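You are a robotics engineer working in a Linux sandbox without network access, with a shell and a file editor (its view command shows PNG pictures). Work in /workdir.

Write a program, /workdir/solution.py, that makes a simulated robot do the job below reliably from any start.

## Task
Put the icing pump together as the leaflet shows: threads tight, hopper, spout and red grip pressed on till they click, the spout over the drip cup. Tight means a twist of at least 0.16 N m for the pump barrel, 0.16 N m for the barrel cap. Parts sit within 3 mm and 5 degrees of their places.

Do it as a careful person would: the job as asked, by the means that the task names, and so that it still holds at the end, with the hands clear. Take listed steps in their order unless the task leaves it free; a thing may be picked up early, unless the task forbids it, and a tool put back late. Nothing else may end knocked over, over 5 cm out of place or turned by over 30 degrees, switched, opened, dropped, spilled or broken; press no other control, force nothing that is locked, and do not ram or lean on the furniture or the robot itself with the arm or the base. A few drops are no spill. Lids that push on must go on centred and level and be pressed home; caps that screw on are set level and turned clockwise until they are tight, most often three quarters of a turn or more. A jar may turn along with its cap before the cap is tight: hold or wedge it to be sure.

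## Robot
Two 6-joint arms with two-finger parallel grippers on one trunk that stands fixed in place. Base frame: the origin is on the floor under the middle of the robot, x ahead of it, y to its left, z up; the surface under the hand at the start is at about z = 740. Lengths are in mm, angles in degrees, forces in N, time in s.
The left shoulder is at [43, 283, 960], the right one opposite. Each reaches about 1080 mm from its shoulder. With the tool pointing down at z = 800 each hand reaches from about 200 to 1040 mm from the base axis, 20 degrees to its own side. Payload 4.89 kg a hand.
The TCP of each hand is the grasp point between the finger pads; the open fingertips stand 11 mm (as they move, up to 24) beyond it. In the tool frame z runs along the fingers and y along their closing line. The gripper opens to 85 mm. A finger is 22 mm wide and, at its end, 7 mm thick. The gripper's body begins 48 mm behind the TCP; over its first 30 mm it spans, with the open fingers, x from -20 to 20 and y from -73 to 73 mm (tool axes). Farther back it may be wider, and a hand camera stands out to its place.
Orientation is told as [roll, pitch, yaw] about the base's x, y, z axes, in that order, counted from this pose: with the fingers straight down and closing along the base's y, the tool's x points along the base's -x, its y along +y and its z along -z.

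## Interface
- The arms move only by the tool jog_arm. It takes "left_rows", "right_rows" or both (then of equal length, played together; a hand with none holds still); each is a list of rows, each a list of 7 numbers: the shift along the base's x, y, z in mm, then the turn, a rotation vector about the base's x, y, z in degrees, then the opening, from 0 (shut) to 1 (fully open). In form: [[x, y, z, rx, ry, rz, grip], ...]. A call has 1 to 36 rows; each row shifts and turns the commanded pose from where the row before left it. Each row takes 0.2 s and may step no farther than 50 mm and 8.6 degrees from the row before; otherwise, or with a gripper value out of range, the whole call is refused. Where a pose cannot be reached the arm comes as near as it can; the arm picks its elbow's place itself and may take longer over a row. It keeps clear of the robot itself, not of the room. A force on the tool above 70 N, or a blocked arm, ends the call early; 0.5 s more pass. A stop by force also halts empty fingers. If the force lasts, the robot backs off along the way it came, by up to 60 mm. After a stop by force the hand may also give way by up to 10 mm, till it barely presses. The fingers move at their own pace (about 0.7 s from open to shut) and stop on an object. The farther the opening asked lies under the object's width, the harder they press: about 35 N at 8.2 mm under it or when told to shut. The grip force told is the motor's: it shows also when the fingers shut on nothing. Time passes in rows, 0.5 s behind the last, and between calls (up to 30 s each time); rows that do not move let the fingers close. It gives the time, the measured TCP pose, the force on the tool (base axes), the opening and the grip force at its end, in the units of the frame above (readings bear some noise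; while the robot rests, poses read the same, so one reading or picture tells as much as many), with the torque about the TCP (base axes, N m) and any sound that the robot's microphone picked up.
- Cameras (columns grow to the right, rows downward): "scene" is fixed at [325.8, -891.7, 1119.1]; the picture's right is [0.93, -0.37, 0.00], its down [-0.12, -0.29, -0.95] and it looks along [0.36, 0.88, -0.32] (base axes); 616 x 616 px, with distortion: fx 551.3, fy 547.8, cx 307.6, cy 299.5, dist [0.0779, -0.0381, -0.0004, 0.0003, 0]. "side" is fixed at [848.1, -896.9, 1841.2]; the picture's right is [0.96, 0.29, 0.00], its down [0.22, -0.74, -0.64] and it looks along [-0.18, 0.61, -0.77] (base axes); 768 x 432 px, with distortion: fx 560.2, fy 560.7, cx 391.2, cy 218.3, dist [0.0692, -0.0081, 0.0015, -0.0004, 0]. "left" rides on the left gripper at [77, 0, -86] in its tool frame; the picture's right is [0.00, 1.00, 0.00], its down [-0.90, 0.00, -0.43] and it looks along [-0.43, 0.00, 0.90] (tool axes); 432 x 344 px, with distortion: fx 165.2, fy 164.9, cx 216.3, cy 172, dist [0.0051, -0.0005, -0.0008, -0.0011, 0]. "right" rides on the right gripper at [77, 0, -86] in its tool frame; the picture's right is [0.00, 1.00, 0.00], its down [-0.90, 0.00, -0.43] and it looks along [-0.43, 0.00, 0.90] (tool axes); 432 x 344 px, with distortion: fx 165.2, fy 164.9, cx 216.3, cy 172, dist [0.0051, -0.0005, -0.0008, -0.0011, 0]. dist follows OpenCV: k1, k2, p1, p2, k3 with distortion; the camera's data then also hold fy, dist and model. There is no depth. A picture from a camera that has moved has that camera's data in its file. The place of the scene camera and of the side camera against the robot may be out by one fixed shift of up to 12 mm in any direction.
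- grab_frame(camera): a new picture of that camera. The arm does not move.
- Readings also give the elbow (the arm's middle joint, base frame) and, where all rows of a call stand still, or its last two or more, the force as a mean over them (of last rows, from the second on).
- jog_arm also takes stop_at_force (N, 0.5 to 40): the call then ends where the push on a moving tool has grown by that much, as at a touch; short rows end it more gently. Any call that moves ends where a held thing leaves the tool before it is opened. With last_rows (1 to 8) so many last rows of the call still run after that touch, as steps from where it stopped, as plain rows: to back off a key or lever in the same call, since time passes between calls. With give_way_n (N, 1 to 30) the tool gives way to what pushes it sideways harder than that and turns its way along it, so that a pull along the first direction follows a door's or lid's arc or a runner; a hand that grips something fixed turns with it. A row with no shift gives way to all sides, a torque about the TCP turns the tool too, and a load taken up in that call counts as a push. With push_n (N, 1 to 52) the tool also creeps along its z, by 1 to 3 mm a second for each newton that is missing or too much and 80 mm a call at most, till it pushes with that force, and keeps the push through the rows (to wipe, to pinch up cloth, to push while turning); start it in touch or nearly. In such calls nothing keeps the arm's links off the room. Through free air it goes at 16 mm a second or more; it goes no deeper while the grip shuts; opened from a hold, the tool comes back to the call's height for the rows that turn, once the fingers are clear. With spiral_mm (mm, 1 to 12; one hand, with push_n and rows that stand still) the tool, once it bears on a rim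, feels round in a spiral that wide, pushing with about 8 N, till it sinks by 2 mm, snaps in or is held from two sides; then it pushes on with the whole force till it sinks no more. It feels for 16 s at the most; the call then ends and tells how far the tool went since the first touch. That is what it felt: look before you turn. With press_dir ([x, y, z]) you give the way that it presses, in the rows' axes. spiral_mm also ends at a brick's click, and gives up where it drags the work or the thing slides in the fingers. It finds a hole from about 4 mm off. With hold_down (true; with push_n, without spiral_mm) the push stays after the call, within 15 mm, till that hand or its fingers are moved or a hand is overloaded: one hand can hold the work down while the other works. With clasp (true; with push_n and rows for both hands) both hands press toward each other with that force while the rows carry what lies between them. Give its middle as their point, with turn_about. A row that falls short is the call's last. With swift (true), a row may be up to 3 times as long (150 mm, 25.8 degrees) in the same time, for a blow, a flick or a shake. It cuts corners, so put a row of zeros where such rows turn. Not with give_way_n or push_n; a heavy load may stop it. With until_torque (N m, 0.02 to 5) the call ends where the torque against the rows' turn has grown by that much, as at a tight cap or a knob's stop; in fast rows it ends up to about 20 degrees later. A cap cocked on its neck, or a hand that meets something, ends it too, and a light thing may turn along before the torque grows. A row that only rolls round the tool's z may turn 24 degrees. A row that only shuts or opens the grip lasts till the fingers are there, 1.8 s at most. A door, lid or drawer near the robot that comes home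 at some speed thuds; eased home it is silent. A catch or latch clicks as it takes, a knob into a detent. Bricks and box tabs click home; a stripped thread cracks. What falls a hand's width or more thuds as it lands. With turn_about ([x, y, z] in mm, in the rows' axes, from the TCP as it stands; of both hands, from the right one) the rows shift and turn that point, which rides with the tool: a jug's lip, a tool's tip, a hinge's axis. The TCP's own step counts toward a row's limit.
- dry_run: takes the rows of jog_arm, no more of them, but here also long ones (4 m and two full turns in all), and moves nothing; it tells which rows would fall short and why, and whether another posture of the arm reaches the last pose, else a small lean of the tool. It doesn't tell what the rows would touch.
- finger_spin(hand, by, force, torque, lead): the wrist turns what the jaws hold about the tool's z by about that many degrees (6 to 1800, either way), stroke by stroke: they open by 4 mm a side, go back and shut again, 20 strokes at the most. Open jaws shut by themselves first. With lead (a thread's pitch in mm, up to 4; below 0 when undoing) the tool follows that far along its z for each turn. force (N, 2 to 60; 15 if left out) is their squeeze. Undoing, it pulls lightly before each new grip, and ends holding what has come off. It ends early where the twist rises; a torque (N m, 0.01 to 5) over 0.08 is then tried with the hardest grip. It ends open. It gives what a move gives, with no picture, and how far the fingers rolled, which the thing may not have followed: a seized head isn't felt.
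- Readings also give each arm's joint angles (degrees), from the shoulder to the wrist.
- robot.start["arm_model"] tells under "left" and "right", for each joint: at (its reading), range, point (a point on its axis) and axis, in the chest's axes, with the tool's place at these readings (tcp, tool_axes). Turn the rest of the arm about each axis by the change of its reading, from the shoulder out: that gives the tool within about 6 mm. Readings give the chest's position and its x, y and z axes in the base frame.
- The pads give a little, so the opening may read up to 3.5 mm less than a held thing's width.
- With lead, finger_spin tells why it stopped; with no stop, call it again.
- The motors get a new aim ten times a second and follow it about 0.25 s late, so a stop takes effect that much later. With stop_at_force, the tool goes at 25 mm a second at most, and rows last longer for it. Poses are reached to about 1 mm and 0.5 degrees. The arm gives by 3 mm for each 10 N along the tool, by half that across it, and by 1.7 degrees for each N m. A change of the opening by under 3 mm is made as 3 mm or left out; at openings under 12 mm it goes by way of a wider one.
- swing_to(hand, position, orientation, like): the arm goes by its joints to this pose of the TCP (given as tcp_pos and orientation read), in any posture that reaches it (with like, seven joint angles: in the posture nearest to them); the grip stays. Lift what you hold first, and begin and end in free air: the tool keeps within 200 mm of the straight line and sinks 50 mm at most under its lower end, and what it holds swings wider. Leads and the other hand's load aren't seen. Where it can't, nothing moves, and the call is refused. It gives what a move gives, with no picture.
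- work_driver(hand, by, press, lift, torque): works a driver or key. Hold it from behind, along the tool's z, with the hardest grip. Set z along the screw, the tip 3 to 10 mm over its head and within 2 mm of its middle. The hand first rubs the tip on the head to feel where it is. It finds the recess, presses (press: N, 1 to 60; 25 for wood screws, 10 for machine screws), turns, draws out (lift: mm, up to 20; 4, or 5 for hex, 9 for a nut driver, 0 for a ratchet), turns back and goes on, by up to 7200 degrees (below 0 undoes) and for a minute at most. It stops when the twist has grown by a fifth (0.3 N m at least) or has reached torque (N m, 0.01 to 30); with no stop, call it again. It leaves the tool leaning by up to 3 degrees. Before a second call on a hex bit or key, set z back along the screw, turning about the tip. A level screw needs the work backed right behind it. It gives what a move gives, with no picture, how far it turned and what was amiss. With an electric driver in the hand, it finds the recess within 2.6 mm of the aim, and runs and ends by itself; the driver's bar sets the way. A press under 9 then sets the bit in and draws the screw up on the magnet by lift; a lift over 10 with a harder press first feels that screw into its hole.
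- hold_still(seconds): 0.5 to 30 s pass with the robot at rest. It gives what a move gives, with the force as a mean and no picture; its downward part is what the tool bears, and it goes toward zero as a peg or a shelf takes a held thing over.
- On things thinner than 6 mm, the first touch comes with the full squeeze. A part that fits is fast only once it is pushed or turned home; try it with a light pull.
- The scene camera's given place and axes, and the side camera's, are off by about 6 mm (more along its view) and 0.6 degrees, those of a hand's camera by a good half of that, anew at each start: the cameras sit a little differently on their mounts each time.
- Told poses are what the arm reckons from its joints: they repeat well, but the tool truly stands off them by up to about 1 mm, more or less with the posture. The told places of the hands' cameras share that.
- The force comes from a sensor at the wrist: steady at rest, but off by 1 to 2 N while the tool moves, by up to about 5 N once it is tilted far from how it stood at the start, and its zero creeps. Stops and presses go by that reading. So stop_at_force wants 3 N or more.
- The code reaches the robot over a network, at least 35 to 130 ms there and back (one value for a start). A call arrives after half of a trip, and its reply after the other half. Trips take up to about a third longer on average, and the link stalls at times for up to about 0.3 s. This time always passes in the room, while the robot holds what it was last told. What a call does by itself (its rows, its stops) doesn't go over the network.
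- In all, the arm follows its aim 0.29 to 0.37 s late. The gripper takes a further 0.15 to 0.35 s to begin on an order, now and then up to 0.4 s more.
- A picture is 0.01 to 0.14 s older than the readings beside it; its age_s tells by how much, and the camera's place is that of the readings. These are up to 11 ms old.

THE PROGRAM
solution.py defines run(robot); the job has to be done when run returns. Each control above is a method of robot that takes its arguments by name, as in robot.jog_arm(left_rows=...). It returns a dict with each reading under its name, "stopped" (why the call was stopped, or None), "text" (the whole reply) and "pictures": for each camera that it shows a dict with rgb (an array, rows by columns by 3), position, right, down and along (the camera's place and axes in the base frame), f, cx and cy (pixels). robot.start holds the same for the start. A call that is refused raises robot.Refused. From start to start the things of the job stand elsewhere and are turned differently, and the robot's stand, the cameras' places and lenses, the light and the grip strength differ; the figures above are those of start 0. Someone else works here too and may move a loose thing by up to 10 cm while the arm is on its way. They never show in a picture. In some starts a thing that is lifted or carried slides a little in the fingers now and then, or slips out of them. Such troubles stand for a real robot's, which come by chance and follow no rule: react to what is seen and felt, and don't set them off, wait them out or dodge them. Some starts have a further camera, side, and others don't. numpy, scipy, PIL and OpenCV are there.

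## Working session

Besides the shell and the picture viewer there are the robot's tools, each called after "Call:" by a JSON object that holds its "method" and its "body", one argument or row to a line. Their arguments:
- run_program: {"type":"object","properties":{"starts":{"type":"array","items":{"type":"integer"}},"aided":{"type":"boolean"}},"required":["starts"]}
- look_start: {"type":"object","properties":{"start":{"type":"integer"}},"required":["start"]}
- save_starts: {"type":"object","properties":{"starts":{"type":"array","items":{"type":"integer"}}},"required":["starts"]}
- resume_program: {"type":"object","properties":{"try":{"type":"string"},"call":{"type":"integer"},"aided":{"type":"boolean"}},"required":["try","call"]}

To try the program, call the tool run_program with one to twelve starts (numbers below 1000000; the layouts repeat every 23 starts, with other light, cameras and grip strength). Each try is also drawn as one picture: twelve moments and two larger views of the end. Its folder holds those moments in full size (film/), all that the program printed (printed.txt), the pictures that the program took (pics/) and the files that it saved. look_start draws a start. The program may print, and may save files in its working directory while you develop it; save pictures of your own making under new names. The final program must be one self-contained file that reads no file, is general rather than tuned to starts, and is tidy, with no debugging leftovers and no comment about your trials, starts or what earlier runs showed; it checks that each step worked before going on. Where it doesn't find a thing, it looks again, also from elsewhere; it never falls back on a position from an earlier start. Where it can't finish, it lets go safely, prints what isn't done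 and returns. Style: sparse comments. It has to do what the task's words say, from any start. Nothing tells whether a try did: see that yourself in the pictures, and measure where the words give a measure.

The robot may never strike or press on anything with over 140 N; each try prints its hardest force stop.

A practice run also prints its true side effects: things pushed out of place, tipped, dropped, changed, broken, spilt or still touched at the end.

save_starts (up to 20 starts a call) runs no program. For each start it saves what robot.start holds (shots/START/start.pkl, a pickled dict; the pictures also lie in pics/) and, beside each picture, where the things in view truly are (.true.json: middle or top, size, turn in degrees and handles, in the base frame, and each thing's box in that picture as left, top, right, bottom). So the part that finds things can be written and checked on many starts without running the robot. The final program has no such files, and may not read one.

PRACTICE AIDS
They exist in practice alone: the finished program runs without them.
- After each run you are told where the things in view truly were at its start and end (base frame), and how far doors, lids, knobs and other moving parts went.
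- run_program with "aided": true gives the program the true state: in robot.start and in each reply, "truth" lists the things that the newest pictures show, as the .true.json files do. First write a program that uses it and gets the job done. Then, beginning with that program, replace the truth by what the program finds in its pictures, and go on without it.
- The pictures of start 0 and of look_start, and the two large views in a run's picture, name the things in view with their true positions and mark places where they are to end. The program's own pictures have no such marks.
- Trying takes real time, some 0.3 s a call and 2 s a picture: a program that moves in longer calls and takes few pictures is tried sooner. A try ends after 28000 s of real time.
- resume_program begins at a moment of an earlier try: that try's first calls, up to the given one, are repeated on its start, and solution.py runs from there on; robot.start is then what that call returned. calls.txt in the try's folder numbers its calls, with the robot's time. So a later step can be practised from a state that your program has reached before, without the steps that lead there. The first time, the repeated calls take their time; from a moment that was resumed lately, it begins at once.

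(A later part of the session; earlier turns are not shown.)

```bash
cd /workdir && sed -n 1,420p dev/m5_job.py
```

```text
# ---------------------------------------------------------------- finding things

FLAT = (9, 9, 0.01, 0.01, 0.01, 5)
SEARCH_ORDER = ("ring", "collar", "outlet valve", "grip", "inlet valve", "cap", "lid", "hopper", "cup", "piston", "barrel", "spout")


class Bench:
    """Both hands, and where the things on the table are."""

    def __init__(self, robot):
        self.rig, self.rng = Rig(robot), np.random.default_rng(0)
        self.hands = [Hand(self.rig, side) for side in ("right", "left")]
        self.base, self.leaflet, self.parts = make_base(), make_leaflet(), make_parts()
        self.boards = [make_board("barrel board", (72, 100), 12.5, 32), make_board("hopper board", (-58, 75), 16.5, 22)]
        self.floor = Floor([self.base, *self.boards])
        self.fitted, self.base_seen_by = {}, None

    def things(self, *but):
        but += tuple(hand.held for hand in self.hands)
        return [t for t in (self.base, self.leaflet, *self.boards, *self.parts.values()) if t.pose is not None and t not in but]

    def room(self, *but):
        return Room(self.things(*but), self.floor, np.inf if self.leaflet.pose is None else self.leaflet.pose[0, 3] + 100)

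    def park(self, hand):
        T = pose([450, hand.sign * 550, 1050], DOWN)
        if norm(hand.aim[:3, 3] - T[:3, 3]) > 20:
            hand.travel(T, self.room())

    def other(self, hand):
        return self.hands[hand is self.hands[0]]

    def look_from(self, hand, poses):
        """A view from each of these poses, or from above it where something is in the way."""
        self.park(self.other(hand))
        room, views = self.room(), []
        if not hand.held and hand.opening < 85:
            hand.open(85)
        for T in poses:
            higher = np.array([shifted(T, Z * rise) for rise in range(0, 120, 20)])
            _, slack, gap = room.arm(hand.chain, higher, np.vstack([BODY, finger_balls(85)]))
            for T in higher[(slack > 2) & (gap > 25)][:1]:
                hand.travel(T, room)
                views.append(hand.view())
        return views

    def sweep(self, hand, shift=(0, 0)):
        """Views of this hand's half of the table."""
        stops = [(590, y, -90) for y in (40, 200, 360, 520)] + [(810, y, 90) for y in (550, 390, 230, 70)]
        return self.look_from(hand, [pose([x + shift[0], hand.sign * (y + shift[1]), 925], turn(Z * hand.sign * yaw) @ DOWN) for x, y, yaw in stops])

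    def sweep_far(self, hand):
        x = min(self.leaflet.pose[0, 3] - 80, 890)
        return self.look_from(hand, [pose([x, hand.sign * y, 915], DOWN) for y in (130, 310, 490)])

    def inspect(self, hand, point, *but):
        self.park(self.other(hand))
        return self.look_from(hand, view_poses(hand, self.room(*but), point))

    def spots(self, low, high, step=4, off=()):
        """Places on the floor, other than those that the things in off stand on."""
        spots = grid(np.arange(low[0], high[0], step), np.arange(low[1], high[1], step), [TABLE])
        for thing in off:
            sides = ConvexHull(apply(thing.pose, thing.shape.hull)[:, :2]).equations
            spots = spots[(spots[:, :2] @ sides[:, :2].T + sides[:, 2]).max(1) > 0]
        spots[:, 2] = self.floor(spots)
        return spots

    def find_flat(self, thing, sight, low, high):
        """Finds the base, a board or the leaflet, which all stand level on the table."""
        spots = grid(np.arange(low[0], high[0], 6), np.arange(low[1], high[1], 6), [TABLE])
        support, T, _ = sight.search(thing, spots, Floor([]), self.rng, keep=3)[0]
        dbg("flat", thing, T, support)
        if support < 0.2:
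            raise Trouble(f"the {thing.name} is not to be seen")
        return sight.fit(thing, pose([*T[:2, 3], TABLE], turn(Z * heading(T[:3, 0]))), FLAT)

    def place_leaflet(self, sight):
        """Tries the leaflet all along its foot, since the lines printed on it look like its ends."""
        T = sight.fit(self.leaflet, self.leaflet.pose, FLAT, slide=6)
        T = max((T @ pose(X * by) for by in range(-360, 361, 3)), key=lambda T: sight.support(self.leaflet, T))
        self.leaflet.pose = sight.fit(self.leaflet, T, FLAT)
        dbg("leaflet", self.leaflet, self.leaflet.pose, sight.support(self.leaflet, self.leaflet.pose))

    def survey(self, shift):
        """Finds everything, and sets each camera right against the base."""
        views = {hand: self.sweep(hand, shift) for hand in self.hands}
        for hand in self.hands:
            hand.camera.balance(views[hand])
        everywhere = Sight(sum(views.values(), []))
        self.base.pose = self.find_flat(self.base, everywhere, (420, -300), (880, 350))
        self.leaflet.pose = self.find_flat(self.leaflet, everywhere, (860, -250), (1130, 280))
        for hand in self.hands[::-1]:
            ahead, middle = heading(self.base.middle - hand.chain.points[0]), self.base.middle
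            ways = ((150, 0), (75, 20), (0, 0), (-75, 20), (-150, 10))
            views[hand] += self.sweep_far(hand)
            views[hand] += self.look_from(hand, [view_pose(middle, ahead + hand.sign * yaw, 200, lean) for yaw, lean in ways])
            sight = Sight([v for v in views[hand] if norm(v.eye - self.base.pose[:3, 3]) < 380])
            T = sight.fit(self.base, self.base.pose, FLAT, (3, 3), slide=12, camera=hand.camera)
            self.base.pose = sight.fit(self.base, T, FLAT, (3, 3, 2, 2, 1.5, 1.5, 1.5), slide=4, camera=hand.camera)
            self.base_seen_by = hand
            dbg("calibrated", self.base, self.base.pose, sight.support(self.base, self.base.pose), hand.camera.error[:3, 3], turn_of(hand.camera.error[:3, :3]))
        views = sum(views.values(), [])
        sight = Sight(views, [self.base])
        self.place_leaflet(Sight([v for v in views if v.eye[0] > 700], [self.base]))
        for board, (low, high) in zip(self.boards, ((-580, 30), (70, 620))):
            board.pose = self.find_flat(board, sight, (500, low), (920, high))
        for part in map(self.parts.get, SEARCH_ORDER):
            part.support, part.pose = self.guesses(part, views)[0]

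    def guesses(self, part, views, on_base=False):
        """Where the part may be on the whole table, or else on the base: supports and poses, the best first."""
        if on_base:
            sight, spots = self.sight(views, self.base), self.spots(self.base.middle - 150, self.base.middle + 150, off=self.fitted)
        else:
            sight = Sight(views, [t for t in self.things(part, self.leaflet, *self.boards) if t.support > 0.35])
            spots = self.spots((self.leaflet.middle[0] - 650, -700), (1060, 700), off=[self.leaflet, self.base])
        fits = sight.search(part, spots, self.floor, self.rng)
        dbg("guess", part, fits[0][1], [round(f[0], 2) for f in fits])
        places = np.array([apply(T, part.shape.centre) for _, T, _ in fits])
        return [fit[:2] for i, fit in enumerate(fits) if (norm(places[:i] - places[i]) > 40).all()]

    def sight(self, views, thing):
        near = [t for t in self.things(thing, self.leaflet, *self.boards) if norm(t.middle - thing.middle) < 110 + t.shape.radius]
        return Sight(views, covers=near)

    def track(self, part, views, thorough=True, doubt=1.0):
        """Updates the part's pose from close views, if it is found within a hand's breadth of where it was."""
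        sight, middle = self.sight(views, part), part.middle
        fits = [sight.settle(part, part.pose, self.floor, slide=3)]
        if thorough or fits[0][0] < part.sure:
            if self.floor(middle[None])[0] > TABLE + 12:
                perches = middle + grid(*[np.arange(-24, 25, 4)] * 2, np.arange(-24, 49, 4))
                fits += [(0.8 * support, T, False) for support, T, _ in sight.search(part, perches, NoFloor(), self.rng, keep=3)]
            spots = self.spots(middle - 130, middle + 130, off=self.things(part, self.base, *self.boards))
            fits += sight.search(part, spots, self.floor, self.rng, keep=4)
            best = sight.best(part, fits)[1]
            fits.append(sight.settle(part, best @ pose(part.shape.centre, DOWN) @ pose(-part.shape.centre), self.floor))
        support, T, flat = sight.best(part, fits)
        dbg("track" if thorough else "neighbour", part, T, [round(f[0], 2) for f in fits], flat)
        if support < part.sure * doubt:
            return False
        part.pose = T @ pose(2 * part.shape.centre, DOWN) if part.reversible and T[2, 2] < 0 else T
        part.support, part.flat = support, flat
        return True

    def locate(self, hand, part, doubt=1.0):
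        """Measures the part from close by, and checks on its neighbours. Gives the views, or None if it is gone."""
        for _ in range(3):
            middle = part.middle
            views = self.inspect(hand, middle, part)
            if not views or not self.track(part, views, doubt=doubt):
                return None
            if norm(part.middle - middle) < 30:
                for other in self.parts.values():
                    seen = sum(v.at(v.free(), v.project(other.middle)) for v in views)
                    if other is not part and other not in self.fitted and norm(other.middle - middle) < 170 and seen > 1:
                        self.track(other, views, thorough=False)
                return views

    def hunt(self, part, doubt):
        """Looks over the whole table for a part that is not where it was."""
        last, views = part.pose, []
        for hand in self.hands:
            views += self.sweep(hand, self.rng.uniform((-70, -30), (0, 30))) + self.sweep_far(hand)
        for _, T in self.guesses(part, views)[:3] + self.guesses(part, views, on_base=True)[:1]:
            part.pose = T
            if self.locate(self.nearest(part), part, doubt):
                return
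        part.pose = last
        raise Trouble(f"the {part.name} is not to be seen")

    def nearest(self, part):
        return min(self.hands, key=lambda hand: hand.distance(part.middle))

    def put_base(self, T):
        self.base.pose = T
        for part, on_base in self.fitted.items():
            part.pose = T @ on_base

    def locate_base(self, hand):
        """Measures the base with this hand's own camera, since the two arms differ a little."""
        for _ in range(3):
            middle = self.base.middle
            sight = self.sight(self.inspect(hand, middle + Z * 10, self.base), self.base)
            T = sight.fit(self.base, self.base.pose, FLAT, (3, 2, 1.5, 1.5), slide=3)
            dbg("base", self.base, T, sight.support(self.base, T), (T - self.base.pose)[:2, 3])
            if sight.support(self.base, T) < 0.35:
                T = self.find_flat(self.base, sight, middle - 140, middle + 140)
            self.put_base(T)
            self.base_seen_by = hand
            if norm(self.base.middle - middle) < 10:
                return

    def base_is_steady(self, view):
        sight = self.sight([view], self.base)
        T = sight.fit(self.base, self.base.pose, FLAT, (3, 2, 1.5, 1.5), slide=3)
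        moved = norm(apply(T, self.base.shape.hull) - apply(self.base.pose, self.base.shape.hull)).max()
        dbg("hover base", self.base, T, sight.support(self.base, T), (T - self.base.pose)[:2, 3], moved)
        return moved < 2.5 and sight.support(self.base, T) > 0.2

    def check_hold(self, hand, view):
        """Sees whether the held part has slid in the fingers, and by how much. One view tells little about depth."""
        view.held = []
        part, T, sight = hand.held, hand.pose @ hand.hold, Sight([view])
        ray = (apply(T, part.shape.centre) - view.eye) @ hand.pose[:3, :3]
        axes = hand.pose[:3, :3] @ swing(Z, unit(ray * [1, 0, 1]))
        fits = [sight.fit(part, T, (4, 0.05, 0.5, 0.05, 2, 0.05), (3, 2, 1.5, 1.5), slide, axes) for slide in (0, 10)]
        support, U = max(((sight.support(part, U), U) for U in fits), key=lambda f: f[0])
        moved = norm(apply(U, part.shape.hull) - apply(T, part.shape.hull)).max()
        dbg("in hand", part, U, sight.support(part, T), support, (U - T)[:3, 3] @ hand.pose[:3, :3], turn_of(U[:3, :3] @ T[:3, :3].T) @ hand.pose[:3, :3], moved)
        if moved > 1.5 and support > max(0.15, 1.4 * sight.support(part, T)):
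            hand.hold = inverse(hand.pose) @ U
            dbg("SLID")


# ---------------------------------------------------------------- the job

TWIST = 0.3
PRESSES = {"grip": (30, 0), "hopper": (88, 75)}  # the height of the face to press on, and the fingers' opening


class Job(Bench):
    def on_seat(self, part, height):
        seat = SEATS[part.name]
        return self.base.pose @ pose([seat.x, seat.y, height])

    def seat_poses(self, part, height):
        return np.array([self.on_seat(part, height) @ spin(yaw) for yaw in (range(0, 360, 15) if part.round else [0])])

    def fitter(self, part):
        """Of the hands that can reach the part's seat, the one that suits best."""
        seat, hold, room = SEATS[part.name], HOLDS[part.name][0], self.room(part)
        seats, tools = self.seat_poses(part, seat.rest), [spin(side) @ from_above(hold, seat.tips + 2) for side in hold.sides or [0]]

        def cost(hand):
            strain = min(best_place(hand, room, seats, tool, hold.width + 10, lift=seat.lift)[0] for tool in tools)
            return min(strain, 100) * 15 + hand.distance(part.middle) - 100 * (hand is self.base_seen_by)
        return min(self.hands, key=cost)

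    def work_spots(self, hands, part):
        """Level places well inside the table's edges, in easy reach and with room for the part, and what speaks against each."""
        reach = part.shape.radius + 12
        (x, right), (_, left) = (board.middle[:2] for board in self.boards)
        spots = self.spots((max(440, x - 280), right - 70), (821, left + 70), 20)
        spots = spots[(np.max([hand.distance(spots) for hand in hands], 0) < 760) & (spots[:, 2] < TABLE + 12)]
        spots = spots[(self.floor(spots[:, None] + circle(reach, 0, 8)) == spots[:, 2:]).all(1)]
        points = self.room(part).points
        free = cKDTree(points[points[:, 2] > TABLE + 12, :2]).query(spots[:, :2])[0] - reach
        costs = short_of(free, 90) / 8 + norm(spots - part.middle) / 120 + short_of(spots[:, 0], 480) / 30
        taken = []
        for i in np.argsort(costs):
            if free[i] > 15 and len(taken) < 10 and (norm(spots[taken] - spots[i]) > 55).all():
                taken.append(i)
        return spots[taken], costs[taken]

    def resting_places(self, hand, fitter, part, room, lying=False):
        """A function that gives the poses in which the part can be put down in a given rest, and their costs."""
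        spots, costs = self.work_spots((hand, fitter), part)
        stands = np.array([pose(spot) @ spin(yaw) for spot in spots for yaw in range(0, 360, 30)]).reshape(-1, 4, 4)
        costs = np.repeat(costs, 12)

        def places(rest):
            goals = stands @ pose(-apply(rest, part.shape.centre) * [1, 1, 0]) @ rest
            if not lying:
                return goals, costs
            top_end = pose(part.shape.centre + Z * 20, turn(np.cross(Z, rest[2, :3]) * 45) @ DOWN)
            return goals, costs + np.minimum(30, np.min([room.strain(hand.chain, goals @ top_end @ spin(a)) for a in range(0, 360, 45)], 0))
        return places

    def plan(self, hand, fitter, part):
        """A grasp that takes the part to its seat; else one that stands it up; else one that lays it down more handily."""
        seat, room = SEATS[part.name], self.room(part)
        seats = self.seat_poses(part, seat.rest)
        return (hand is fitter and plan_grasp(hand, part, room, None, lambda _: (seats, 0), seat.lift)
                or plan_grasp(hand, part, room, part.standing, self.resting_places(hand, fitter, part, room))
                or plan_grasp(hand, part, room, part.lying, self.resting_places(hand, fitter, part, room, lying=True)))

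    def pick(self, hand, part, grasp, views, trusting):
        hand.open(grasp.opening)
        hand.travel(backed(part.pose @ grasp.tool, 50), self.room())
        view = hand.view()
        sight = self.sight([view], part)
        T = sight.fit(part, part.pose, FLAT if part.flat else (3, 3, 0.5, 1, 1, 2), (3, 2, 1.5, 1.5), slide=2)
        moved = norm(apply(T, part.shape.centre) - part.middle)
        dbg("pre-grasp", part, T, sight.support(part, T), (T - part.pose)[:3, 3])
        if moved < 3 and sight.support(part, T) > 0.12:
            part.pose = blend(part.pose, T, 0.5) if part.flat else self.sight(views + [view], part).fit(part, part.pose, reaches=(1.5, 1.5))
        elif not trusting:
            raise Trouble("it has moved")
        T = part.pose @ grasp.tool
        if hand.feel(backed(T, 12), 6, step=5) or hand.feel(T, 6):
            if norm(hand.pose[:3, 3] - T[:3, 3]) > 2.5:
                raise Trouble("the fingers met something")
            hand.go(backed(hand.aim, 1.5))
        hand.open(grasp.hold.squeeze)
        dbg("gripped", hand.width, hand.rig.now[hand.side + "_grip_force"])
        if not max(grasp.hold.width - 3.5, grasp.hold.squeeze + 1.5, 2) < hand.width < grasp.hold.width + 4.5:
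            hand.open(max(grasp.opening, hand.width + 8))
            raise Trouble("the grip missed")
        off = inverse(hand.pose) @ T
        hand.held, hand.gripped = part, hand.width
        hand.hold = pose(off[:3, 3] * [1, 0, 1], turn(turn_of(off[:3, :3]) * Y)) @ inverse(grasp.tool)
        if hand.feel(shifted(hand.aim, Z * 10), 14, step=4):
            hand.let_go(grasp.opening)
            raise Trouble("it is stuck")

    def set_down(self, hand, goal):
        """Carries the held part over its goal, turns it up only there, and puts it down."""
        shape, room = hand.held.shape, self.room()
        via = goal @ pose(shape.centre, swing((hand.pose @ hand.hold)[2, :3], goal[2, :3])) @ pose(-shape.centre)
        via = shifted(via, Z * (10 - self.floor.gap(apply(via, shape.hull)))) @ inverse(hand.hold)
        hand.travel(shifted(goal @ inverse(hand.hold), Z * 12), room, via if LOW[0] < 16 else None)
        self.check_hold(hand, hand.view())
        T = goal @ inverse(hand.hold)
        hand.feel(shifted(T, -Z * 5), step=1.5)
        dbg("set down", hand.held, hand.pose @ hand.hold, (hand.pose - T)[:3, 3])
        hand.let_go(hand.gripped + 11)

    def fetch(self, fitter, part, attempt):
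        """Takes the part so that it can be fitted, putting it down and taking it anew if need be. Gives its turn on the seat."""
        doubt, unable = max(0.7, 0.85 ** (attempt // 2)), None
        for _ in range(6):
            handy = fitter.distance(part.middle) < (800 if tilt_of(part.pose) < 30 else 700)
            hand = self.other(unable) if unable else fitter if handy else self.nearest(part)
            if hand is fitter and self.base_seen_by is not hand:
                self.locate_base(hand)
            middle, views = part.middle, self.locate(hand, part, doubt)
            if not views:
                self.hunt(part, doubt)
                continue
            grasp = self.plan(hand, fitter, part)
            dbg("plan", hand.side, grasp and (round(grasp.cost, 1), grasp.hold, grasp.opening, grasp.seats, angle(grasp.tool[:3, 2], -Z), tilt_of(part.pose @ grasp.tool), grasp.goal[:3, 3], tilt_of(grasp.goal)))
            if unable and not grasp:
                self.hunt(part, doubt)
            unable = not (grasp or unable) and hand
            if not grasp:
                continue
            self.pick(hand, part, grasp, views, trusting=attempt > 1 and norm(part.middle - middle) < 1.5)
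            if grasp.seats:
                return heading((inverse(self.base.pose) @ grasp.goal)[:3, 0])
            self.set_down(hand, grasp.goal)
        raise Trouble("there is no way to take it")

    def insert(self, hand, part, yaw):
        """Lowers the held part on to its seat, feeling round for it if it does not go in."""
        seat = SEATS[part.name]

        def tool(height):
            return self.on_seat(part, height) @ spin(yaw) @ inverse(hand.hold)

        def left():
            return (hand.pose @ hand.hold)[2, 3] - TABLE - seat.rest

        for attempt in range(3):
            hand.travel(tool(seat.rest + seat.lift), self.room())
            view = hand.view()
            if not self.base_is_steady(view):
                self.locate_base(hand)
                hand.travel(tool(seat.rest + seat.lift), self.room())
                view = hand.view()
            self.check_hold(hand, view)
            hand.go(tool(seat.clear + 7), step=6)
            hand.feel(tool(seat.rest - 4))
            dbg("down", left(), (inverse(tool(seat.rest) @ hand.hold) @ hand.pose @ hand.hold)[:2, 3])
            if left() > 2.2:
                hand.play([], 3, push_n=8, spiral_mm=4, press_dir=[0, 0, -1])
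                hand.play([shifted(hand.aim, Z * 3)])
                hand.feel(shifted(hand.aim, -Z * (left() + 4)))
                dbg("SPIRAL", left(), (inverse(tool(seat.rest) @ hand.hold) @ hand.pose @ hand.hold)[:2, 3])
            if left() < (3 if attempt else 2.2):
                return
            hand.go(shifted(hand.aim, Z * (seat.lift - left())), step=6)
        raise Trouble("it does not go on")

    def come_over(self, hand, part, tool, opening):
        """Brings the empty hand just over a tool pose on the seated part's axis, and gives that pose."""
        part.pose = self.on_seat(part, SEATS[part.name].rest)
        seats = self.seat_poses(part, SEATS[part.name].rest)
        goal = best_place(hand, self.room(part), seats, tool, opening, angle((seats @ tool)[:, :3, 0], hand.aim[:3, 0]) / 60)[1]
        if goal is None:
            raise Trouble("there is no room for the hand")
        hand.travel(backed(goal @ tool, 45), self.room())
        hand.open(opening)
        return goal @ tool

    def twist(self, hand, part, by, torque):
        """Turns the part from a fresh grip on its axis. Gives how far, and whether the twist stopped it."""
        hold = HOLDS[part.name][0]
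        T = self.come_over(hand, part, from_above(hold, SEATS[part.name].tips), hold.width + 12)
        if hand.feel(T, 6, step=5):
            raise Trouble("the fingers met something")
        rolled, tight = 0, False
        for _ in range(3 if by > 0 else 1):
            if not tight:
                reply = hand.spin(by, torque)
                rolled, tight = rolled + abs(reply["fingers rolled"]), "twist" in (reply["stopped"] or "")
                dbg("spun", reply["stopped"], rolled, hand.pose[2, 3] - T[2, 3], hand.width)
        hand.let_go(hold.width + 12)
        return rolled, tight

    def screw(self, hand, part):
        """Screws the part down until it is tight. If it gets tight without being home, it is undone again."""
        seat = SEATS[part.name]
        rolled, tight = self.twist(hand, part, 1500, TWIST)
        if not tight:
            raise Trouble("the thread did not take")
        if abs(rolled / 360 * PITCH - (seat.rest - seat.home)) > 1.2 and not self.sits(hand, part):
            self.twist(hand, part, -min(rolled + 200, 1500), 2 * TWIST)
            raise Trouble("it is cocked on its thread")

    def push(self, hand, snaps):
        for force in (24, 32, 40):
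            if self.rig.snaps == snaps:
                hand.play([], 7, push_n=force, press_dir=[0, 0, -1])
                dbg("pushed", force, self.rig.snaps, hand.pose[2, 3], hand.width)
        if self.rig.snaps == snaps:
            raise Trouble("it did not click")
```

```bash
cd /workdir && sed -n 420,520p dev/m5_job.py; cat dev/tail.py; cat dev/tail_barrel.py
```

```text
            raise Trouble("it did not click")

    def press(self, hand, part, snaps):
        """Presses the part home with the fingertips, straight along its axis."""
        height, opening = PRESSES[part.name]
        T = self.come_over(hand, part, pose(Z * (height + fingertip(opening)), DOWN), opening)
        hand.feel(backed(T, 6), step=5) or hand.feel(backed(T, -4))
        dbg("touch", (hand.pose - T)[:3, 3])
        if abs(hand.pose[2, 3] - T[2, 3]) > 3.5:
            raise Trouble("it is not where it should be pressed")
        self.push(hand, snaps)
        hand.go(backed(hand.aim, 40), step=12)

    def sits(self, hand, part, loosely=False):
        """Whether the part is seen in its place: from where the hand is, or else from all round."""
        seat = SEATS[part.name]
        play = (seat.rest - seat.home) / 2 * loosely
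        home = part.pose = self.on_seat(part, seat.home + play)
        for again in (False, True)[loosely:]:
            sight = self.sight(self.inspect(hand, part.middle, part) if again else [hand.view()], part)
            T = sight.fit(part, home, (3, 3, 3, 4, 4, 5) if again else (0.5, 0.5, 3, 1, 1, 5), (3, 2, 1.5, 1.5), slide=3)
            off = norm(np.maximum(abs(apply(T, part.shape.centre) - part.middle) - Z * play, 0))
            lean = max(tilt_of(T), angle(T[:3, 0], home[:3, 0]) * (not part.round))
            dbg("sits", part, T, again, sight.support(part, T), (inverse(home) @ T)[:3, 3], off, lean)
            if sight.support(part, T) > (0.8 if loosely else 0.5) * part.sure and off < 2.5 and lean < 4.5:
                return True
        return False

    def stayed_on(self, hand, part):
        """After trouble: whether the part is on its seat. If it is not, it will be looked for below where it was."""
        if norm((part.pose - self.on_seat(part, 0))[:2, 3]) < 12:
            return self.sits(hand, part, loosely=True)
        part.pose = shifted(part.pose, -Z * max(0, self.floor.gap(apply(part.pose, part.shape.hull))))
        return False

    def fit(self, part, attempt, snaps):
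        seat, hand = SEATS[part.name], self.fitter(part)
        pushed_in_hand = seat.fixing == "press" and part.name not in PRESSES
        if not (attempt and self.stayed_on(hand, part)) or pushed_in_hand and self.rig.snaps == snaps:
            self.insert(hand, part, self.fetch(hand, part, attempt))
            if pushed_in_hand:
                self.push(hand, snaps)
                hand.feel(shifted(hand.aim, Z * 6), 8)
            hand.let_go(hand.gripped + 11)
            if not seat.fixing and not self.sits(hand, part):
                raise Trouble("it is not in its place")
        if seat.fixing == "screw":
            self.screw(hand, part)
        elif part.name in PRESSES and self.rig.snaps == snaps:
            self.press(hand, part, snaps)
        part.pose = self.on_seat(part, seat.home)
        self.fitted[part] = inverse(self.base.pose) @ part.pose

    def free_hands(self):
        """After trouble: backs off, and stands down whatever is still held."""
        for hand in self.hands:
            with suppress(Trouble):
                if hand.held:
                    hand.go(shifted(hand.aim, Z * 30), step=8)
                    room, part = self.room(), hand.held
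                    rest = min([np.eye(4)] + part.lying, key=lambda r: angle(r[2, :3], (hand.pose @ hand.hold)[2, :3]))
                    goals, costs = self.resting_places(hand, hand, part, room)(rest)
                    goal = best_place(hand, room, goals, inverse(hand.hold), hand.gripped + 10, costs)[1]
                    if goal is not None:
                        self.set_down(hand, goal)
            with suppress(Trouble):
                if hand.held:
                    hand.feel(shifted(hand.aim, Z * (TABLE - hand.aim[2, 3])), step=5)
                    hand.let_go(hand.gripped + 11)
                elif hand.pose[2, 3] < SAFE + 80:
                    hand.go(backed(hand.aim, 40), step=10)

    def persist(self, what, step, attempts):
        for attempt in range(attempts):
            try:
                step(attempt)
                return True
            except Trouble as trouble:
                print(f"{what}: {trouble}")
                self.free_hands()
        return False

    def assemble(self):
        """Fits the parts in order, and gives the names of those that are not done."""
        todo = list(SEATS)
        if self.persist("looking round", lambda attempt: self.survey((-30 * attempt, 25 * attempt)), 3):
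            while todo:
                part, snaps = self.parts[todo[0]], self.rig.snaps
                dbg("=====", part.name)
                if not self.persist(part.name, lambda attempt: self.fit(part, attempt, snaps), 8):
                    break
                todo.pop(0)
        for hand in self.hands:
            self.persist("clearing the hands", lambda _: self.park(hand), 2)
        return todo


def run(robot):
    todo = Job(robot).assemble()
    print("Not done: " + ", ".join(todo) if todo else "The pump is assembled.")


import pickle, time, traceback
np.set_printoptions(precision=2, suppress=True, linewidth=250)
TN = {'barrel': 'pump barrel', 'cap': 'barrel cap', 'collar': 'stroke collar', 'grip': 'plunger grip', 'ring': 'gasket ring', 'cup': 'drip cup', 'lid': 'hopper lid', 'base': 'pump base', 'leaflet': 'pump leaflet'}
OUT = open('dbg.txt', 'w') if 'lib_mode' not in globals() else None
DEV = dict(job=None, rng=None, truth={}, calls=0, log=[], pics=0)
_print = print
def print(*a, **k):
    _print(*a, **k)
    if OUT and 'file' not in k: _print(*a, file=OUT, flush=True)
def fmt(a):
    if isinstance(a, (float, np.floating)): return '%.2f' % a
    if isinstance(a, (list, tuple)): return '[' + ' '.join(fmt(b) for b in a) + ']'
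    return str(a)
def dbg(tag, *a):
    a = list(a); job = DEV['job']
    if len(a) > 1 and isinstance(a[0], Thing):
        th, T = a[:2]; c = apply(T, [0, -32.5, 39.5] if th.name == 'spout' else th.shape.centre)
        s = '%s %s t%.0f' % (th.name, c.round(1), tilt_of(T)); t = DEV['truth'].get(TN.get(th.name, th.name))
        if t: s += ' {err %s %.0f}' % ((c - t['centre']).round(1), tilt_of(T) - t['tilt'])
        DEV['log'].append(dict(kind='est', tag=tag, name=th.name, T=T, pics=DEV['pics'], truth=t))
        a[:2] = [s]
    print('  [%d p%d %.0fs]' % (DEV['calls'], DEV['pics'], job.rig.now['time_s'] if job else 0), tag, *[fmt(b) for b in a], file=OUT, flush=True)
_call = Rig.call
def call(self, control, **args):
    DEV['calls'] += 1
    r = _call(self, control, **args)
    for t in r.get('truth') or []: DEV['truth'][t['name']] = t
    if r.get('heard'): dbg('heard', r['heard'])
    if r.get('stopped') and 'changed by as much' not in r['stopped'] and control == 'jog_arm': dbg('stopped', r['stopped'][:150])
    for k in r:
        if 'out of reach' in k: dbg('REACH', k)
    return r
Rig.call = call
def view(self):
    r = self.rig.call("grab_frame", camera=self.side); p = r["pictures"][self.side]; job = DEV['job']; DEV['pics'] += 1
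    pic = {k: v for k, v in p.items() if k != 'rgb'}; pic['png'] = cv2.imencode('.png', p['rgb'])[1]
    DEV['log'].append(dict(kind='pic', n=DEV['pics'], call=DEV['calls'], side=self.side, pic=pic, tool=self.pose, width=self.width, held=self.held and self.held.name, hold=self.hold,
                           error=self.camera.error, white=self.camera.white, poses={t.name: t.pose for t in job.things()}, fitted=[t.name for t in job.fitted], truth=r.get('truth')))
    return View(p, self.camera, self.width, [apply(self.hold, self.held.shape.hull)] if self.held else [])
Hand.view = view
DROPS = {}
_go = Hand.go
def go(self, B, step=25, path=None):
    rng = DEV['rng']
    if self.held and path and DROPS.get(self.held.name, 0) > 0 and rng.random() < 0.8:
        DROPS[self.held.name] -= 1; k = int(rng.integers(0, max(1, min(len(path) - 3, 22)))); path = path[:k + 4]
        rows = [[*(b[:3, 3] - a[:3, 3]), *turn_of(b[:3, :3] @ a[:3, :3].T), self.opening / 85 if i < k else min(1, (self.gripped + 8) / 85)] for i, (a, b) in enumerate(zip([self.aim] + path, path))]
        self.opening = min(85, self.gripped + 8); self.rig.call('jog_arm', **{self.side + '_rows': np.array(rows).tolist()}); self.aim = self.pose
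        dbg('DROP', self.held, self.pose @ self.hold, k)
        self.held.pose, name, self.held = self.pose @ self.hold, self.held.name, None
        raise Trouble(f"the {name} was dropped for the test")
    return _go(self, B, step, path)
Hand.go = go
NEEDS = {'piston': 'barrel', 'cap': 'piston', 'collar': 'cap', 'grip': 'cap', 'ring': 'inlet valve', 'hopper': 'ring', 'lid': 'hopper'}
def stress(self):
    failed = []
    if self.persist("looking round", lambda attempt: self.survey((-30 * attempt, 25 * attempt)), 3):
        for name in SEATS:
            part, snaps = self.parts[name], self.rig.snaps
            dbg("=====", part.name)
            if name in ('piston', 'cap', 'collar', 'grip', 'lid') and NEEDS[name] in failed or not self.persist(name, lambda attempt: self.fit(part, attempt, snaps), 4): failed.append(name)
    for hand in self.hands: self.persist("clearing the hands", lambda _: self.park(hand), 2)
    return failed
def run(robot):
    DEV['rng'] = np.random.default_rng(int(abs(sum(robot.start['left_tcp_pos'])) * 10))
    if STRESS: DROPS.update({n: 1 for n in SEATS}); Job.assemble = stress
    job = DEV['job'] = Job(robot)
    try:
        todo = job.assemble()
        print("Not done: " + ", ".join(todo) if todo else "The pump is assembled.", 'cpu %.0f' % time.process_time())
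    except Exception:
        print(traceback.format_exc())
    pickle.dump(dict(log=DEV['log'], start={k: v for k, v in robot.start.items() if k != 'pictures'}), open('log.pkl', 'wb'))

def go(self, B, step=25, path=None):
    rng = DEV['rng']
    if self.held and path and DEV.get('arm'):
        DEV['arm'] = False; k = int(rng.integers(1, max(2, min(len(path) - 2, 34)))); n = len(path); path = path[:k + 3]
        rows = [[*(b[:3, 3] - a[:3, 3]), *turn_of(b[:3, :3] @ a[:3, :3].T), self.opening / 85 if i < k else min(1, (self.gripped + 8) / 85)] for i, (a, b) in enumerate(zip([self.aim] + path, path))]
        self.opening = min(85, self.gripped + 8); self.rig.call('jog_arm', **{self.side + '_rows': np.array(rows).tolist()}); self.aim = self.pose
        P = path[min(k + 1, len(path) - 1)] @ self.hold; DEV['drop'] = (k, n, apply(P, self.held.shape.centre), tilt_of(P), DEV['job'].floor.gap(apply(P, self.held.shape.hull)))
        self.held.pose, name, self.held = self.pose @ self.hold, self.held.name, None
        raise Trouble(f"the {name} was dropped for the test")
    return _go(self, B, step, path)
Hand.go = go
def run(robot):
    DEV['rng'] = rng = np.random.default_rng(int(abs(sum(robot.start['left_tcp_pos'])) * 10))
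    job = DEV['job'] = Job(robot); job.survey((0, 0)); part = job.parts['barrel']; hand = job.hands[0]; job.base_seen_by = hand; v = int(rng.integers(2))
    for trial in range(9):
        LOW[0] = (10, 16)[(trial + v) % 2]; DEV['arm'] = True; DEV['drop'] = None
        try:
            job.fetch(hand, part, 0); hand.travel(job.on_seat(part, 82) @ spin(heading((inverse(job.base.pose) @ hand.pose @ hand.hold)[:3, 0])) @ inverse(hand.hold), job.room())
        except Trouble as e:
            job.free_hands()
            if not DEV['drop']: print(e); continue
        job.rig.call('hold_still', seconds=5); job.rig.call('grab_frame', camera='scene'); hand.view(); t = DEV['truth']['pump barrel']; k, n, c, tilt, h = DEV['drop']
        print('RESULT low %d k %d/%d tilt %.0f h %.0f at %s -> %.0f mm t%d z%d' % (LOW[0], k, n, tilt, h, c.round(), norm(c[:2] - t['centre'][:2]), t['tilt'], t['centre'][2]))
        if t['centre'][2] < 700: break
        part.pose = shifted(part.pose, t['centre'] - part.middle)
```

```bash
cd /workdir && cat dev/m1_geom.py dev/m3_things.py
```

```text
"""Assembles the icing pump in the leaflet's order, finding every part with the hand cameras."""
from collections import namedtuple
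from contextlib import suppress
from functools import cached_property, lru_cache

import cv2
import numpy as np
from scipy.spatial import ConvexHull, cKDTree
from scipy.spatial.transform import Rotation

# ---------------------------------------------------------------- geometry (mm, degrees)

X, Y, Z = np.eye(3)
DOWN = np.diag([-1.0, 1.0, -1.0])


def turn(vec):
    return Rotation.from_rotvec(vec, degrees=True).as_matrix()


def turn_of(rot):
    return Rotation.from_matrix(rot).as_rotvec(degrees=True)


def norm(v):
    return np.linalg.norm(v, axis=-1)


def unit(v):
    v = np.asarray(v, float)
    return v / np.maximum(norm(v), 1e-9)[..., None]


def dot(a, b):
    return (a * b).sum(-1)


def angle(a, b):
    return np.degrees(np.arccos(np.clip(dot(unit(a), unit(b)), -1, 1)))


def heading(v):
    return np.degrees(np.arctan2(v[1], v[0]))


def wrap(deg):
    return (deg + 180) % 360 - 180


def pose(pos=(0, 0, 0), rot=np.eye(3)):
    T = np.eye(4)
    T[:3, :3], T[:3, 3] = rot, pos
    return T


def inverse(T):
    return pose(-T[:3, 3] @ T[:3, :3], T[:3, :3].T)


def apply(T, pts):
    return np.asarray(pts, float) @ T[:3, :3].T + T[:3, 3]


def carry(poses, pts):
    """The same points as each of a stack of poses places them."""
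    return pts @ poses[:, :3, :3].transpose(0, 2, 1) + poses[:, None, :3, 3]


def shifted(T, by):
    return pose(by) @ T


def backed(T, by):
    return T @ pose(-Z * by)


def blend(A, B, share):
    return pose(A[:3, 3] + share * (B[:3, 3] - A[:3, 3]), turn(share * turn_of(B[:3, :3] @ A[:3, :3].T)) @ A[:3, :3])


def spin(deg):
    return pose(rot=turn(Z * deg))


def tilt_of(T):
    return angle(T[..., :3, 2], Z)


def short_of(value, enough):
    return np.maximum(enough - value, 0)


def swing(a, b):
    """The shortest rotation that takes direction a to direction b."""
    axis = np.cross(a, b)
    if norm(axis) < 1e-9:
        axis = np.cross(a, X if abs(a[0]) < 0.9 else Y)
    return turn(unit(axis) * angle(a, b))


def grid(*axes):
    return np.stack(np.meshgrid(*axes, indexing="ij"), -1).reshape(-1, len(axes))


def circle(r, z, gap):
    t = np.linspace(0, 2 * np.pi, max(8, int(2 * np.pi * r / gap)), endpoint=False)
    return np.c_[r * np.cos(t), r * np.sin(t), z + 0 * t]


# ---------------------------------------------------------------- the robot's build

def fingertip(width):
    """How far the fingertips stand beyond the TCP."""
    return 57.15 * np.sqrt(1 - ((width / 2 - 5.9) / 57.15) ** 2) - 32.8


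def finger_links(width):
    """The links of one finger as slabs: both ends in the tool's (y, z), the radius, and half the width in x."""
    y, z = width / 2, fingertip(width)
    knuckle = (55 + width / 12, -63 - width / 3.6)
    return [((y + 3.5, z - 3), (y + 3.5, z - 34), 3.5, 11), ((y + 8, z - 11), (y + 9, z - 44), 6, 11.5),
            ((y + 7, z - 44.5), (y + 25.7, z - 51), 6, 13.5), ((y + 7, z - 44.5), (12.7, -76.6), 6, 19.5),
            ((y + 25.7, z - 51), knuckle, 7, 13.5), ((0, -58), (15, -58), 10, 20)]


def finger_corners(width):
    clouds = []
    for a, b, r, half in finger_links(width):
        pts = np.vstack([grid([-half, 0, half], [y - r, y + r], [z - r, z + r]) for y, z in (a, b)])
        clouds += [pts, pts * [1, -1, 1]]
    return np.array(clouds)


def finger_distance(pts, width):
    """How near these points, given in the tool's frame, come to the fingers."""
    pts = pts[(abs(pts[:, 0]) < 45) & (pts[:, 2] < 50)]
    yz, least = np.c_[abs(pts[:, 1]), pts[:, 2]], 25.0
    for a, b, r, half in finger_links(width) if len(pts) else ():
        way = np.subtract(b, a)
        side = norm(yz - a - np.clip((yz - a) @ way / (way @ way), 0, 1)[:, None] * way) - r
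        least = min(least, np.hypot(np.maximum(side, 0), np.maximum(abs(pts[:, 0]) - half, 0)).min())
    return least


def finger_balls(width):
    y, z = width / 2, fingertip(width)
    one = np.array([(0, y + 6, z - 10, 13), (0, y + 8, z - 30, 14), (0, y + 16, z - 50, 19), (0, 45, -65, 22), (0, 12, -66, 24)])
    return np.vstack([one, one * [1, -1, 1, 1]])


# balls (x, y, z, radius) round the gripper's body, its camera and the wrist
BODY = np.array([(0, y, -100, 36) for y in (-12, 12)] + [(0, 0, z, 48) for z in range(-125, -250, -30)]
                + [(82, 0, -96, 26), (55, 0, -112, 16), (-45, 0, -105, 20)], float)


class Chain:
    """Kinematics of one arm, in the posture (elbow up, wrist unflipped) that it starts in."""

    def __init__(self, model, chest):
        live = [i for i, a in enumerate(model["axis"]) if norm(np.array(a)) > 0.5]
        self.at = np.array(model["at"])[live]
        self.low, self.high = np.array(model["range"])[live].T
        self.points = np.array(model["point"])[live] + chest
        self.axes = unit(np.array(model["axis"])[live])
        self.tool = pose(np.array(model["tcp"]) + chest, Rotation.from_matrix(np.array(model["tool_axes"]).T).as_matrix())
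        p, n = self.points, self.axes[1]
        self.reach = dot(self.tool[:3, 3] - p[4], self.tool[:3, 2])
        wrist = self.tool[:3, 3] - self.reach * self.tool[:3, 2]
        self.offset = dot(wrist - p[0], n)
        self.links = [v - dot(v, n) * n for v in (p[2] - p[1], p[3] - p[2], wrist - p[3])]
        self.flip = np.sign(dot(np.cross(n, self.tool[:3, 2]), self.links[2]))

    def forward(self, q):
        """The tool's rotations for a stack of joint angles."""
        R = np.eye(3)
        for axis, d in zip(self.axes, (q - self.at).T):
            R = R @ turn(np.outer(d, axis))
        return R @ self.tool[:3, :3]

    def solve(self, T):
        """For a stack of tool poses: joint angles, the room to any limit (below 0: out of reach) and the wrist's joints."""
        T = np.asarray(T).reshape(-1, 4, 4)
        z = T[:, :3, 2]
        rel = T[:, :3, 3] - self.reach * z - self.points[0]
        az = np.arctan2(rel[:, 1], rel[:, 0]) - np.arcsin(np.clip(self.offset / norm(rel[:, :2]), -1, 1))
        ahead = np.stack([np.cos(az), np.sin(az), 0 * az], 1)
        n = np.cross(Z, ahead)
        m = self.flip * unit(np.cross(n, z))
        upper, fore, short = (norm(v) for v in self.links)
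        span = rel - self.offset * n - short * m
        dist = norm(span)
        lift = np.arccos(np.clip((upper ** 2 + dist ** 2 - fore ** 2) / (2 * upper * dist), -1, 1))[:, None]
        u = upper * (np.cos(lift) * unit(span) + np.sin(lift) * np.cross(unit(span), n))
        wanted = (n, u, span - u, m, z, T[:, :3, 0])
        rest = (self.axes[1], *self.links, self.tool[:3, 2], self.tool[:3, 0])
        R, q = np.tile(np.eye(3), (len(T), 1, 1)), []
        for axis, a, b in zip(self.axes, rest, wanted):
            k, a = R @ axis, R @ a
            d = np.degrees(np.arctan2(dot(np.cross(a, b), k), dot(a, b) - dot(a, k) * dot(b, k)))
            R = turn(k * d[:, None]) @ R
            q.append(d)
        middle = (self.low + self.high) / 2
        q = middle + wrap(self.at + np.array(q).T - middle)
        slack = np.minimum(q - self.low, self.high - q).min(1)
        slack = np.minimum(slack, (upper + fore - dist) / 2 - 5)
        wrist = self.points[0] + np.stack([rel, rel - short * m, span, 0.7 * span + 0.3 * u], 1)
        return q, np.minimum(slack, 90 - abs(abs(q[:, 4]) - 90) - 15), wrist


# ---------------------------------------------------------------- the things of the job

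TABLE = 740.0


class Thing:
    """A thing to be found. ups: the directions in it that can point up at rest; core: points inside it of its colour."""

    def __init__(self, name, shape, colour, core, ups=((0, 0, 1),), yaws=None, tries=60000, sure=0.35, reversible=False):
        self.name, self.shape, self.colour, self.tries, self.sure, self.reversible = name, shape, colour, tries, sure, reversible
        self.pose, self.support, self.flat = None, 1.0, False
        self.core = np.vstack([circle(r, z, 99) for r, z in core]) if len(core[0]) == 2 else np.array(core, float)
        self.round = yaws is None
        self.telling = 2 if self.round else 1
        self.rests = []
        for up in unit(ups):
            turns = [0] if self.round and abs(up[2]) > 0.99 else range(0, 360, 15) if self.round else yaws
            self.rests.append(turn(np.outer(turns, Z)) @ swing(up, Z))

    @cached_property
    def lying(self):
        """Its poses on its side, on a floor at height 0."""
        rots = [rots[0] @ turn(Z * a) for rots in self.rests if abs(rots[0][2, 2]) < 0.7 for a in (0, 180)[:1 + self.round]]
        return [self.grounded(rot) for rot in rots]

    @cached_property
    def standing(self):
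        """Its upright pose, and those that lean so little that it rights itself when it is let go."""
        skin = self.shape.skin
        weight = skin.mean(0)
        tipping = np.degrees(np.arctan2(norm(skin[skin[:, 2] < 0.5, :2]).max() - norm(weight[:2]), weight[2]))
        return [self.grounded(turn(Y * lean)) for lean in (0, 10, -10, 20, -20, 30, -30) if abs(lean) < 0.6 * tipping]

    def grounded(self, rot):
        return pose(-Z * (self.shape.hull @ rot[2]).min(), rot)

    @property
    def middle(self):
        return apply(self.pose, self.shape.centre)


def turned(name, shape, colour, core, tilts, **more):
    return Thing(name, shape, colour, core, [turn(Y * t) @ Z for t in tilts], **more)


class Floor:
    """The height of what things can rest on: the table, and the flat tops of the things on it."""

    def __init__(self, things):
        self.things = things

    def __call__(self, pts, margin=1.0):
        z = np.full(pts.shape[:-1], TABLE)
        for thing in self.things:
            if thing.pose is not None:
                xy = apply(inverse(thing.pose), pts)[..., :2]
                for low, high in thing.shape.boxes:
                    over = ((xy > low[:2] - margin) & (xy < high[:2] + margin)).all(-1)
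                    z[over] = np.maximum(z[over], TABLE + high[2] + 0.3)
        return z

    def gap(self, pts, margin=0.0):
        return (pts[..., 2] - self(pts, margin)).min(-1)


class NoFloor:
    """For a thing that may be perched on anything."""

    def gap(self, pts):
        return np.zeros(pts.shape[:-2])


def make_base():
    shape = Shape().box([-128.9, -79, 7], [128.9, 79, 15.4], trim=8).box([-110.4, 0, 18.5], [110.4, 60, 48.9])
    shape.lathe([(18, 49.8), (18.1, 73.9), (13.7, 73.9), (13.7, 49.8)], pose([-78, 30, 0]), soft=(3,))
    shape.lathe([(0, 49.9), (15.6, 49.9), (15.7, 59), (0, 59)], pose([10, 30, 0]))
    shape.lathe([(13.1, 49.8), (13.2, 73.1), (8.6, 73.1), (8.6, 49.8)], pose([85, 30, 0]), soft=(3,))
    shape.lathe([(30.3, 18), (30, 23.2), (24.7, 23.2), (24.7, 18)], pose([85, -46, 0]))
    return Thing("base", shape, "maroon", grid(np.linspace(-115, 40, 8), [-65, -40], [15]), yaws=range(0, 360, 4), tries=90000)


def make_board(name, peg, r, top):
    shape = Shape().box([-129.2, -139.2, 0.5], [129.2, 139.2, 10], trim=4)
    shape.lathe([(0, 10), (r, 10), (r, top), (0, top)], pose([*peg, 0]))
    core = grid([-122, -60, 60, 122], [-132, -60, 60, 132], [10])
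    return Thing(name, shape, "slate", core, yaws=range(-134, -44, 4), tries=90000)


def make_leaflet():
    shape, corners = Shape(), [(-210, -96, 0), (210, -96, 0), (210, 92, 263), (-210, 92, 263)]
    shape.lines = list(zip(corners, corners[1:] + corners[:1]))
    sheet = grid(np.linspace(-210, 210, 71), np.linspace(0, 1, 55)) @ [[1, 0, 0], [0, 188, 263]] - [0, 96, 0]
    shape.sheets = [sheet, sheet[::9] * [1, 1, 0]]
    return Thing("leaflet", shape, "white", grid([-204, 204], [0.05, 0.15, 0.25, 0.35]) @ [[1, 0, 0], [0, 188, 263]] - [0, 96, 0],
                 yaws=range(-100, -79, 2), tries=90000)


def make_parts():
    barrel = Shape().lathe([(16.7, 0), (22.4, 0), (22.4, 14.2), (19.9, 14.2), (16.7, 14.2)], soft=(4,))
    barrel.lathe([(19.9, 14), (19.9, 63)], soft=(0, 1), clear=True).lathe([(16.4, 62.7), (19.9, 62.7), (19.9, 75), (16.4, 75)], soft=(0,))
    piston = Shape().lathe([(0, 0), (13.5, 0), (15.2, 2), (15.2, 14.3), (3.85, 14.3), (3.85, 99.5), (0, 99.5)], soft=(2,))
    cap = Shape().lathe([(4.6, 11.5), (22, 11.5), (22, 0), (24.8, 0), (24.8, 15.9), (4.3, 15.9)])
    collar = Shape().lathe([(4.2, 0), (11.8, 0), (11.8, 13.9), (4.2, 13.9)])
    grip = Shape().lathe([(0, 12), (4.3, 12), (4.3, 0), (11, 0), (11, 11.8), (16.5, 14), (17.8, 16.5), (17.9, 23.3), (16.8, 25.5),
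                          (12.2, 29), (0, 30)], soft=(1, 5, 6, 7, 8, 9))
    inlet = Shape().lathe([(0, 0), (10, 0), (11.9, 2), (11.9, 12), (6.5, 13.4), (6, 37.7), (0, 37.7)], soft=(2,))
    outlet = Shape().lathe([(0, 0), (6, 0), (8, 2), (8, 12), (6.2, 13.4), (5.5, 37.7), (0, 37.7)], soft=(2,))
    ring = Shape().lathe([(18.5, 0), (25.9, 0), (25.9, 8.6), (18.5, 8.2)])
    cup = Shape().lathe([(0, 0), (22.8, 0), (24.4, 1.5), (24.6, 30.1), (20.7, 30.1), (21, 3.5), (0, 3.5)], soft=(2,))
    spout = Shape().lathe([(0, 25), (15, 25), (15, 0), (17.9, 0), (17.9, 44), (16.8, 46.3), (5, 52), (0, 52)], soft=(1, 4, 6))
    bend = [(12 * np.cos(t) - 12, 60 + 12 * np.sin(t)) for t in np.radians([0, 30, 60, 90])]
    tube = [(0, y, z) for y, z in [(0, 52)] + bend + [(-76 - y, z) for y, z in bend[::-1]] + [(-76, 44)]]
    for a, b in zip(tube, tube[1:]):
        spout.rod(a, b, 4.9)
    hopper = Shape().lathe([(18, 0), (23.4, 0), (23.5, 23.2), (17.9, 23.1)])
    hopper.lathe([(22.3, 23.3), (43.4, 50.4), (43.5, 83.4)], soft=(0, 2), clear=True)
    hopper.lathe([(44.5, 83.4), (44.6, 88.2), (40.2, 88.2), (43.5, 83.4)], soft=(0, 3))
    lid = Shape().lathe([(0, 0), (37.5, 0), (39.6, 2), (39.6, 7), (46, 7), (46.2, 10.2), (9, 10.2), (9.8, 30), (0, 30)], soft=(2, 3))
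    parts = [
        turned("barrel", barrel, "grey", [(10, 30), (10, 50)], (0, 92, 180), sure=0.25),
        turned("piston", piston, "white", [(11, 7)], (0, 97)),
        turned("cap", cap, "black", [(12, 14), (20, 14)], (0, 90, 180)),
        turned("collar", collar, "yellow", [(9, 4), (9, 10)], (0, 90), tries=15000, reversible=True),
        turned("grip", grip, "red", [(8, 6), (14, 20)], (0, 66, 90, 180), tries=15000),
        turned("inlet valve", inlet, "red", [(8, 7), (3, 28)], (0, 103, 180), tries=15000),
        turned("outlet valve", outlet, "green", [(5, 7), (3, 28)], (0, 96, 180), tries=15000),
        turned("ring", ring, "blue", [(22, 3), (22, 6)], (0, 90), tries=15000, reversible=True),
        turned("cup", cup, "white", [(22, 25), (12, 2)], (0, 90, 180)),
        Thing("spout", spout, "grey", [(10, 15), (10, 35)], [(0, 0, 1), (1, 0.17, 0), (-1, 0.17, 0)], range(0, 360, 12), 90000, 0.25),
        turned("hopper", hopper, "grey", [(21, 12)], (0, 68, 180), sure=0.27),
        turned("lid", lid, "white", [(20, 9), (40, 9)], (0, 154), sure=0.25),
    ]
    return {p.name: p for p in parts}


# Where a part is gripped: its width there, from low to high along its axis, how far off the axis, from which sides
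# if not from any, and the opening to ask for. The first hold of each part is the one it is fitted with.
Hold = namedtuple("Hold", "width low high offset sides squeeze", defaults=(0, None, 0))
HOLDS = {
    "barrel": [Hold(40, 17, 75)],
    "piston": [Hold(7.8, 17, 99), Hold(30.4, 2, 14)],
    "cap": [Hold(49.6, 0, 16)],
    "collar": [Hold(23.6, 0, 14)],
    "grip": [Hold(35.8, 15, 25), Hold(22, 0, 11)],
    "inlet valve": [Hold(12.7, 15, 38), Hold(23.8, 2, 13)],
    "outlet valve": [Hold(12, 15, 38), Hold(16, 2, 13)],
    "ring": [Hold(51.8, 0, 9, squeeze=47.3)],
    "cup": [Hold(49, 2, 30)],
    "spout": [Hold(10, 55, 75, sides=(90, -90)), Hold(35.8, 0, 44)],
    "hopper": [Hold(4.8, 60, 88, offset=-42), Hold(47, 0, 23)],
    "lid": [Hold(19.6, 13, 30)],
}


class Seat(namedtuple("Seat", "x y clear rest home tips fixing")):
    """A part's place on the base. Heights of its foot: where it is clear of all below, where it rests loosely and where
    it ends. tips: the height on the part that the fingertips reach down to."""

    @property
    def lift(self):
        return self.clear + 22 - self.rest


SEATS = {  # in the leaflet's order
    "barrel": Seat(10, 30, 60, 56, 50, 50, "screw"),
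    "piston": Seat(10, 30, 125, 60, 60, 73, None),
    "cap": Seat(10, 30, 160, 121, 115, 3.5, "screw"),
    "collar": Seat(10, 30, 160, 131, 131, 3, None),
    "grip": Seat(10, 30, 160, 149.3, 148, 10, "press"),
    "inlet valve": Seat(-78, 30, 74, 50, 50, 27, None),
    "outlet valve": Seat(85, 30, 74, 50, 50, 27, None),
    "ring": Seat(-78, 30, 88, 50, 50, 2, None),
    "cup": Seat(85, -46, 24, 18, 18, 14, None),
    "spout": Seat(85, 30, 88, 51.3, 50.3, 54, "press"),
    "hopper": Seat(-78, 30, 88, 60.3, 59, 70, "press"),
    "lid": Seat(-78, 30, 147, 140, 140, 15, None),
}
```

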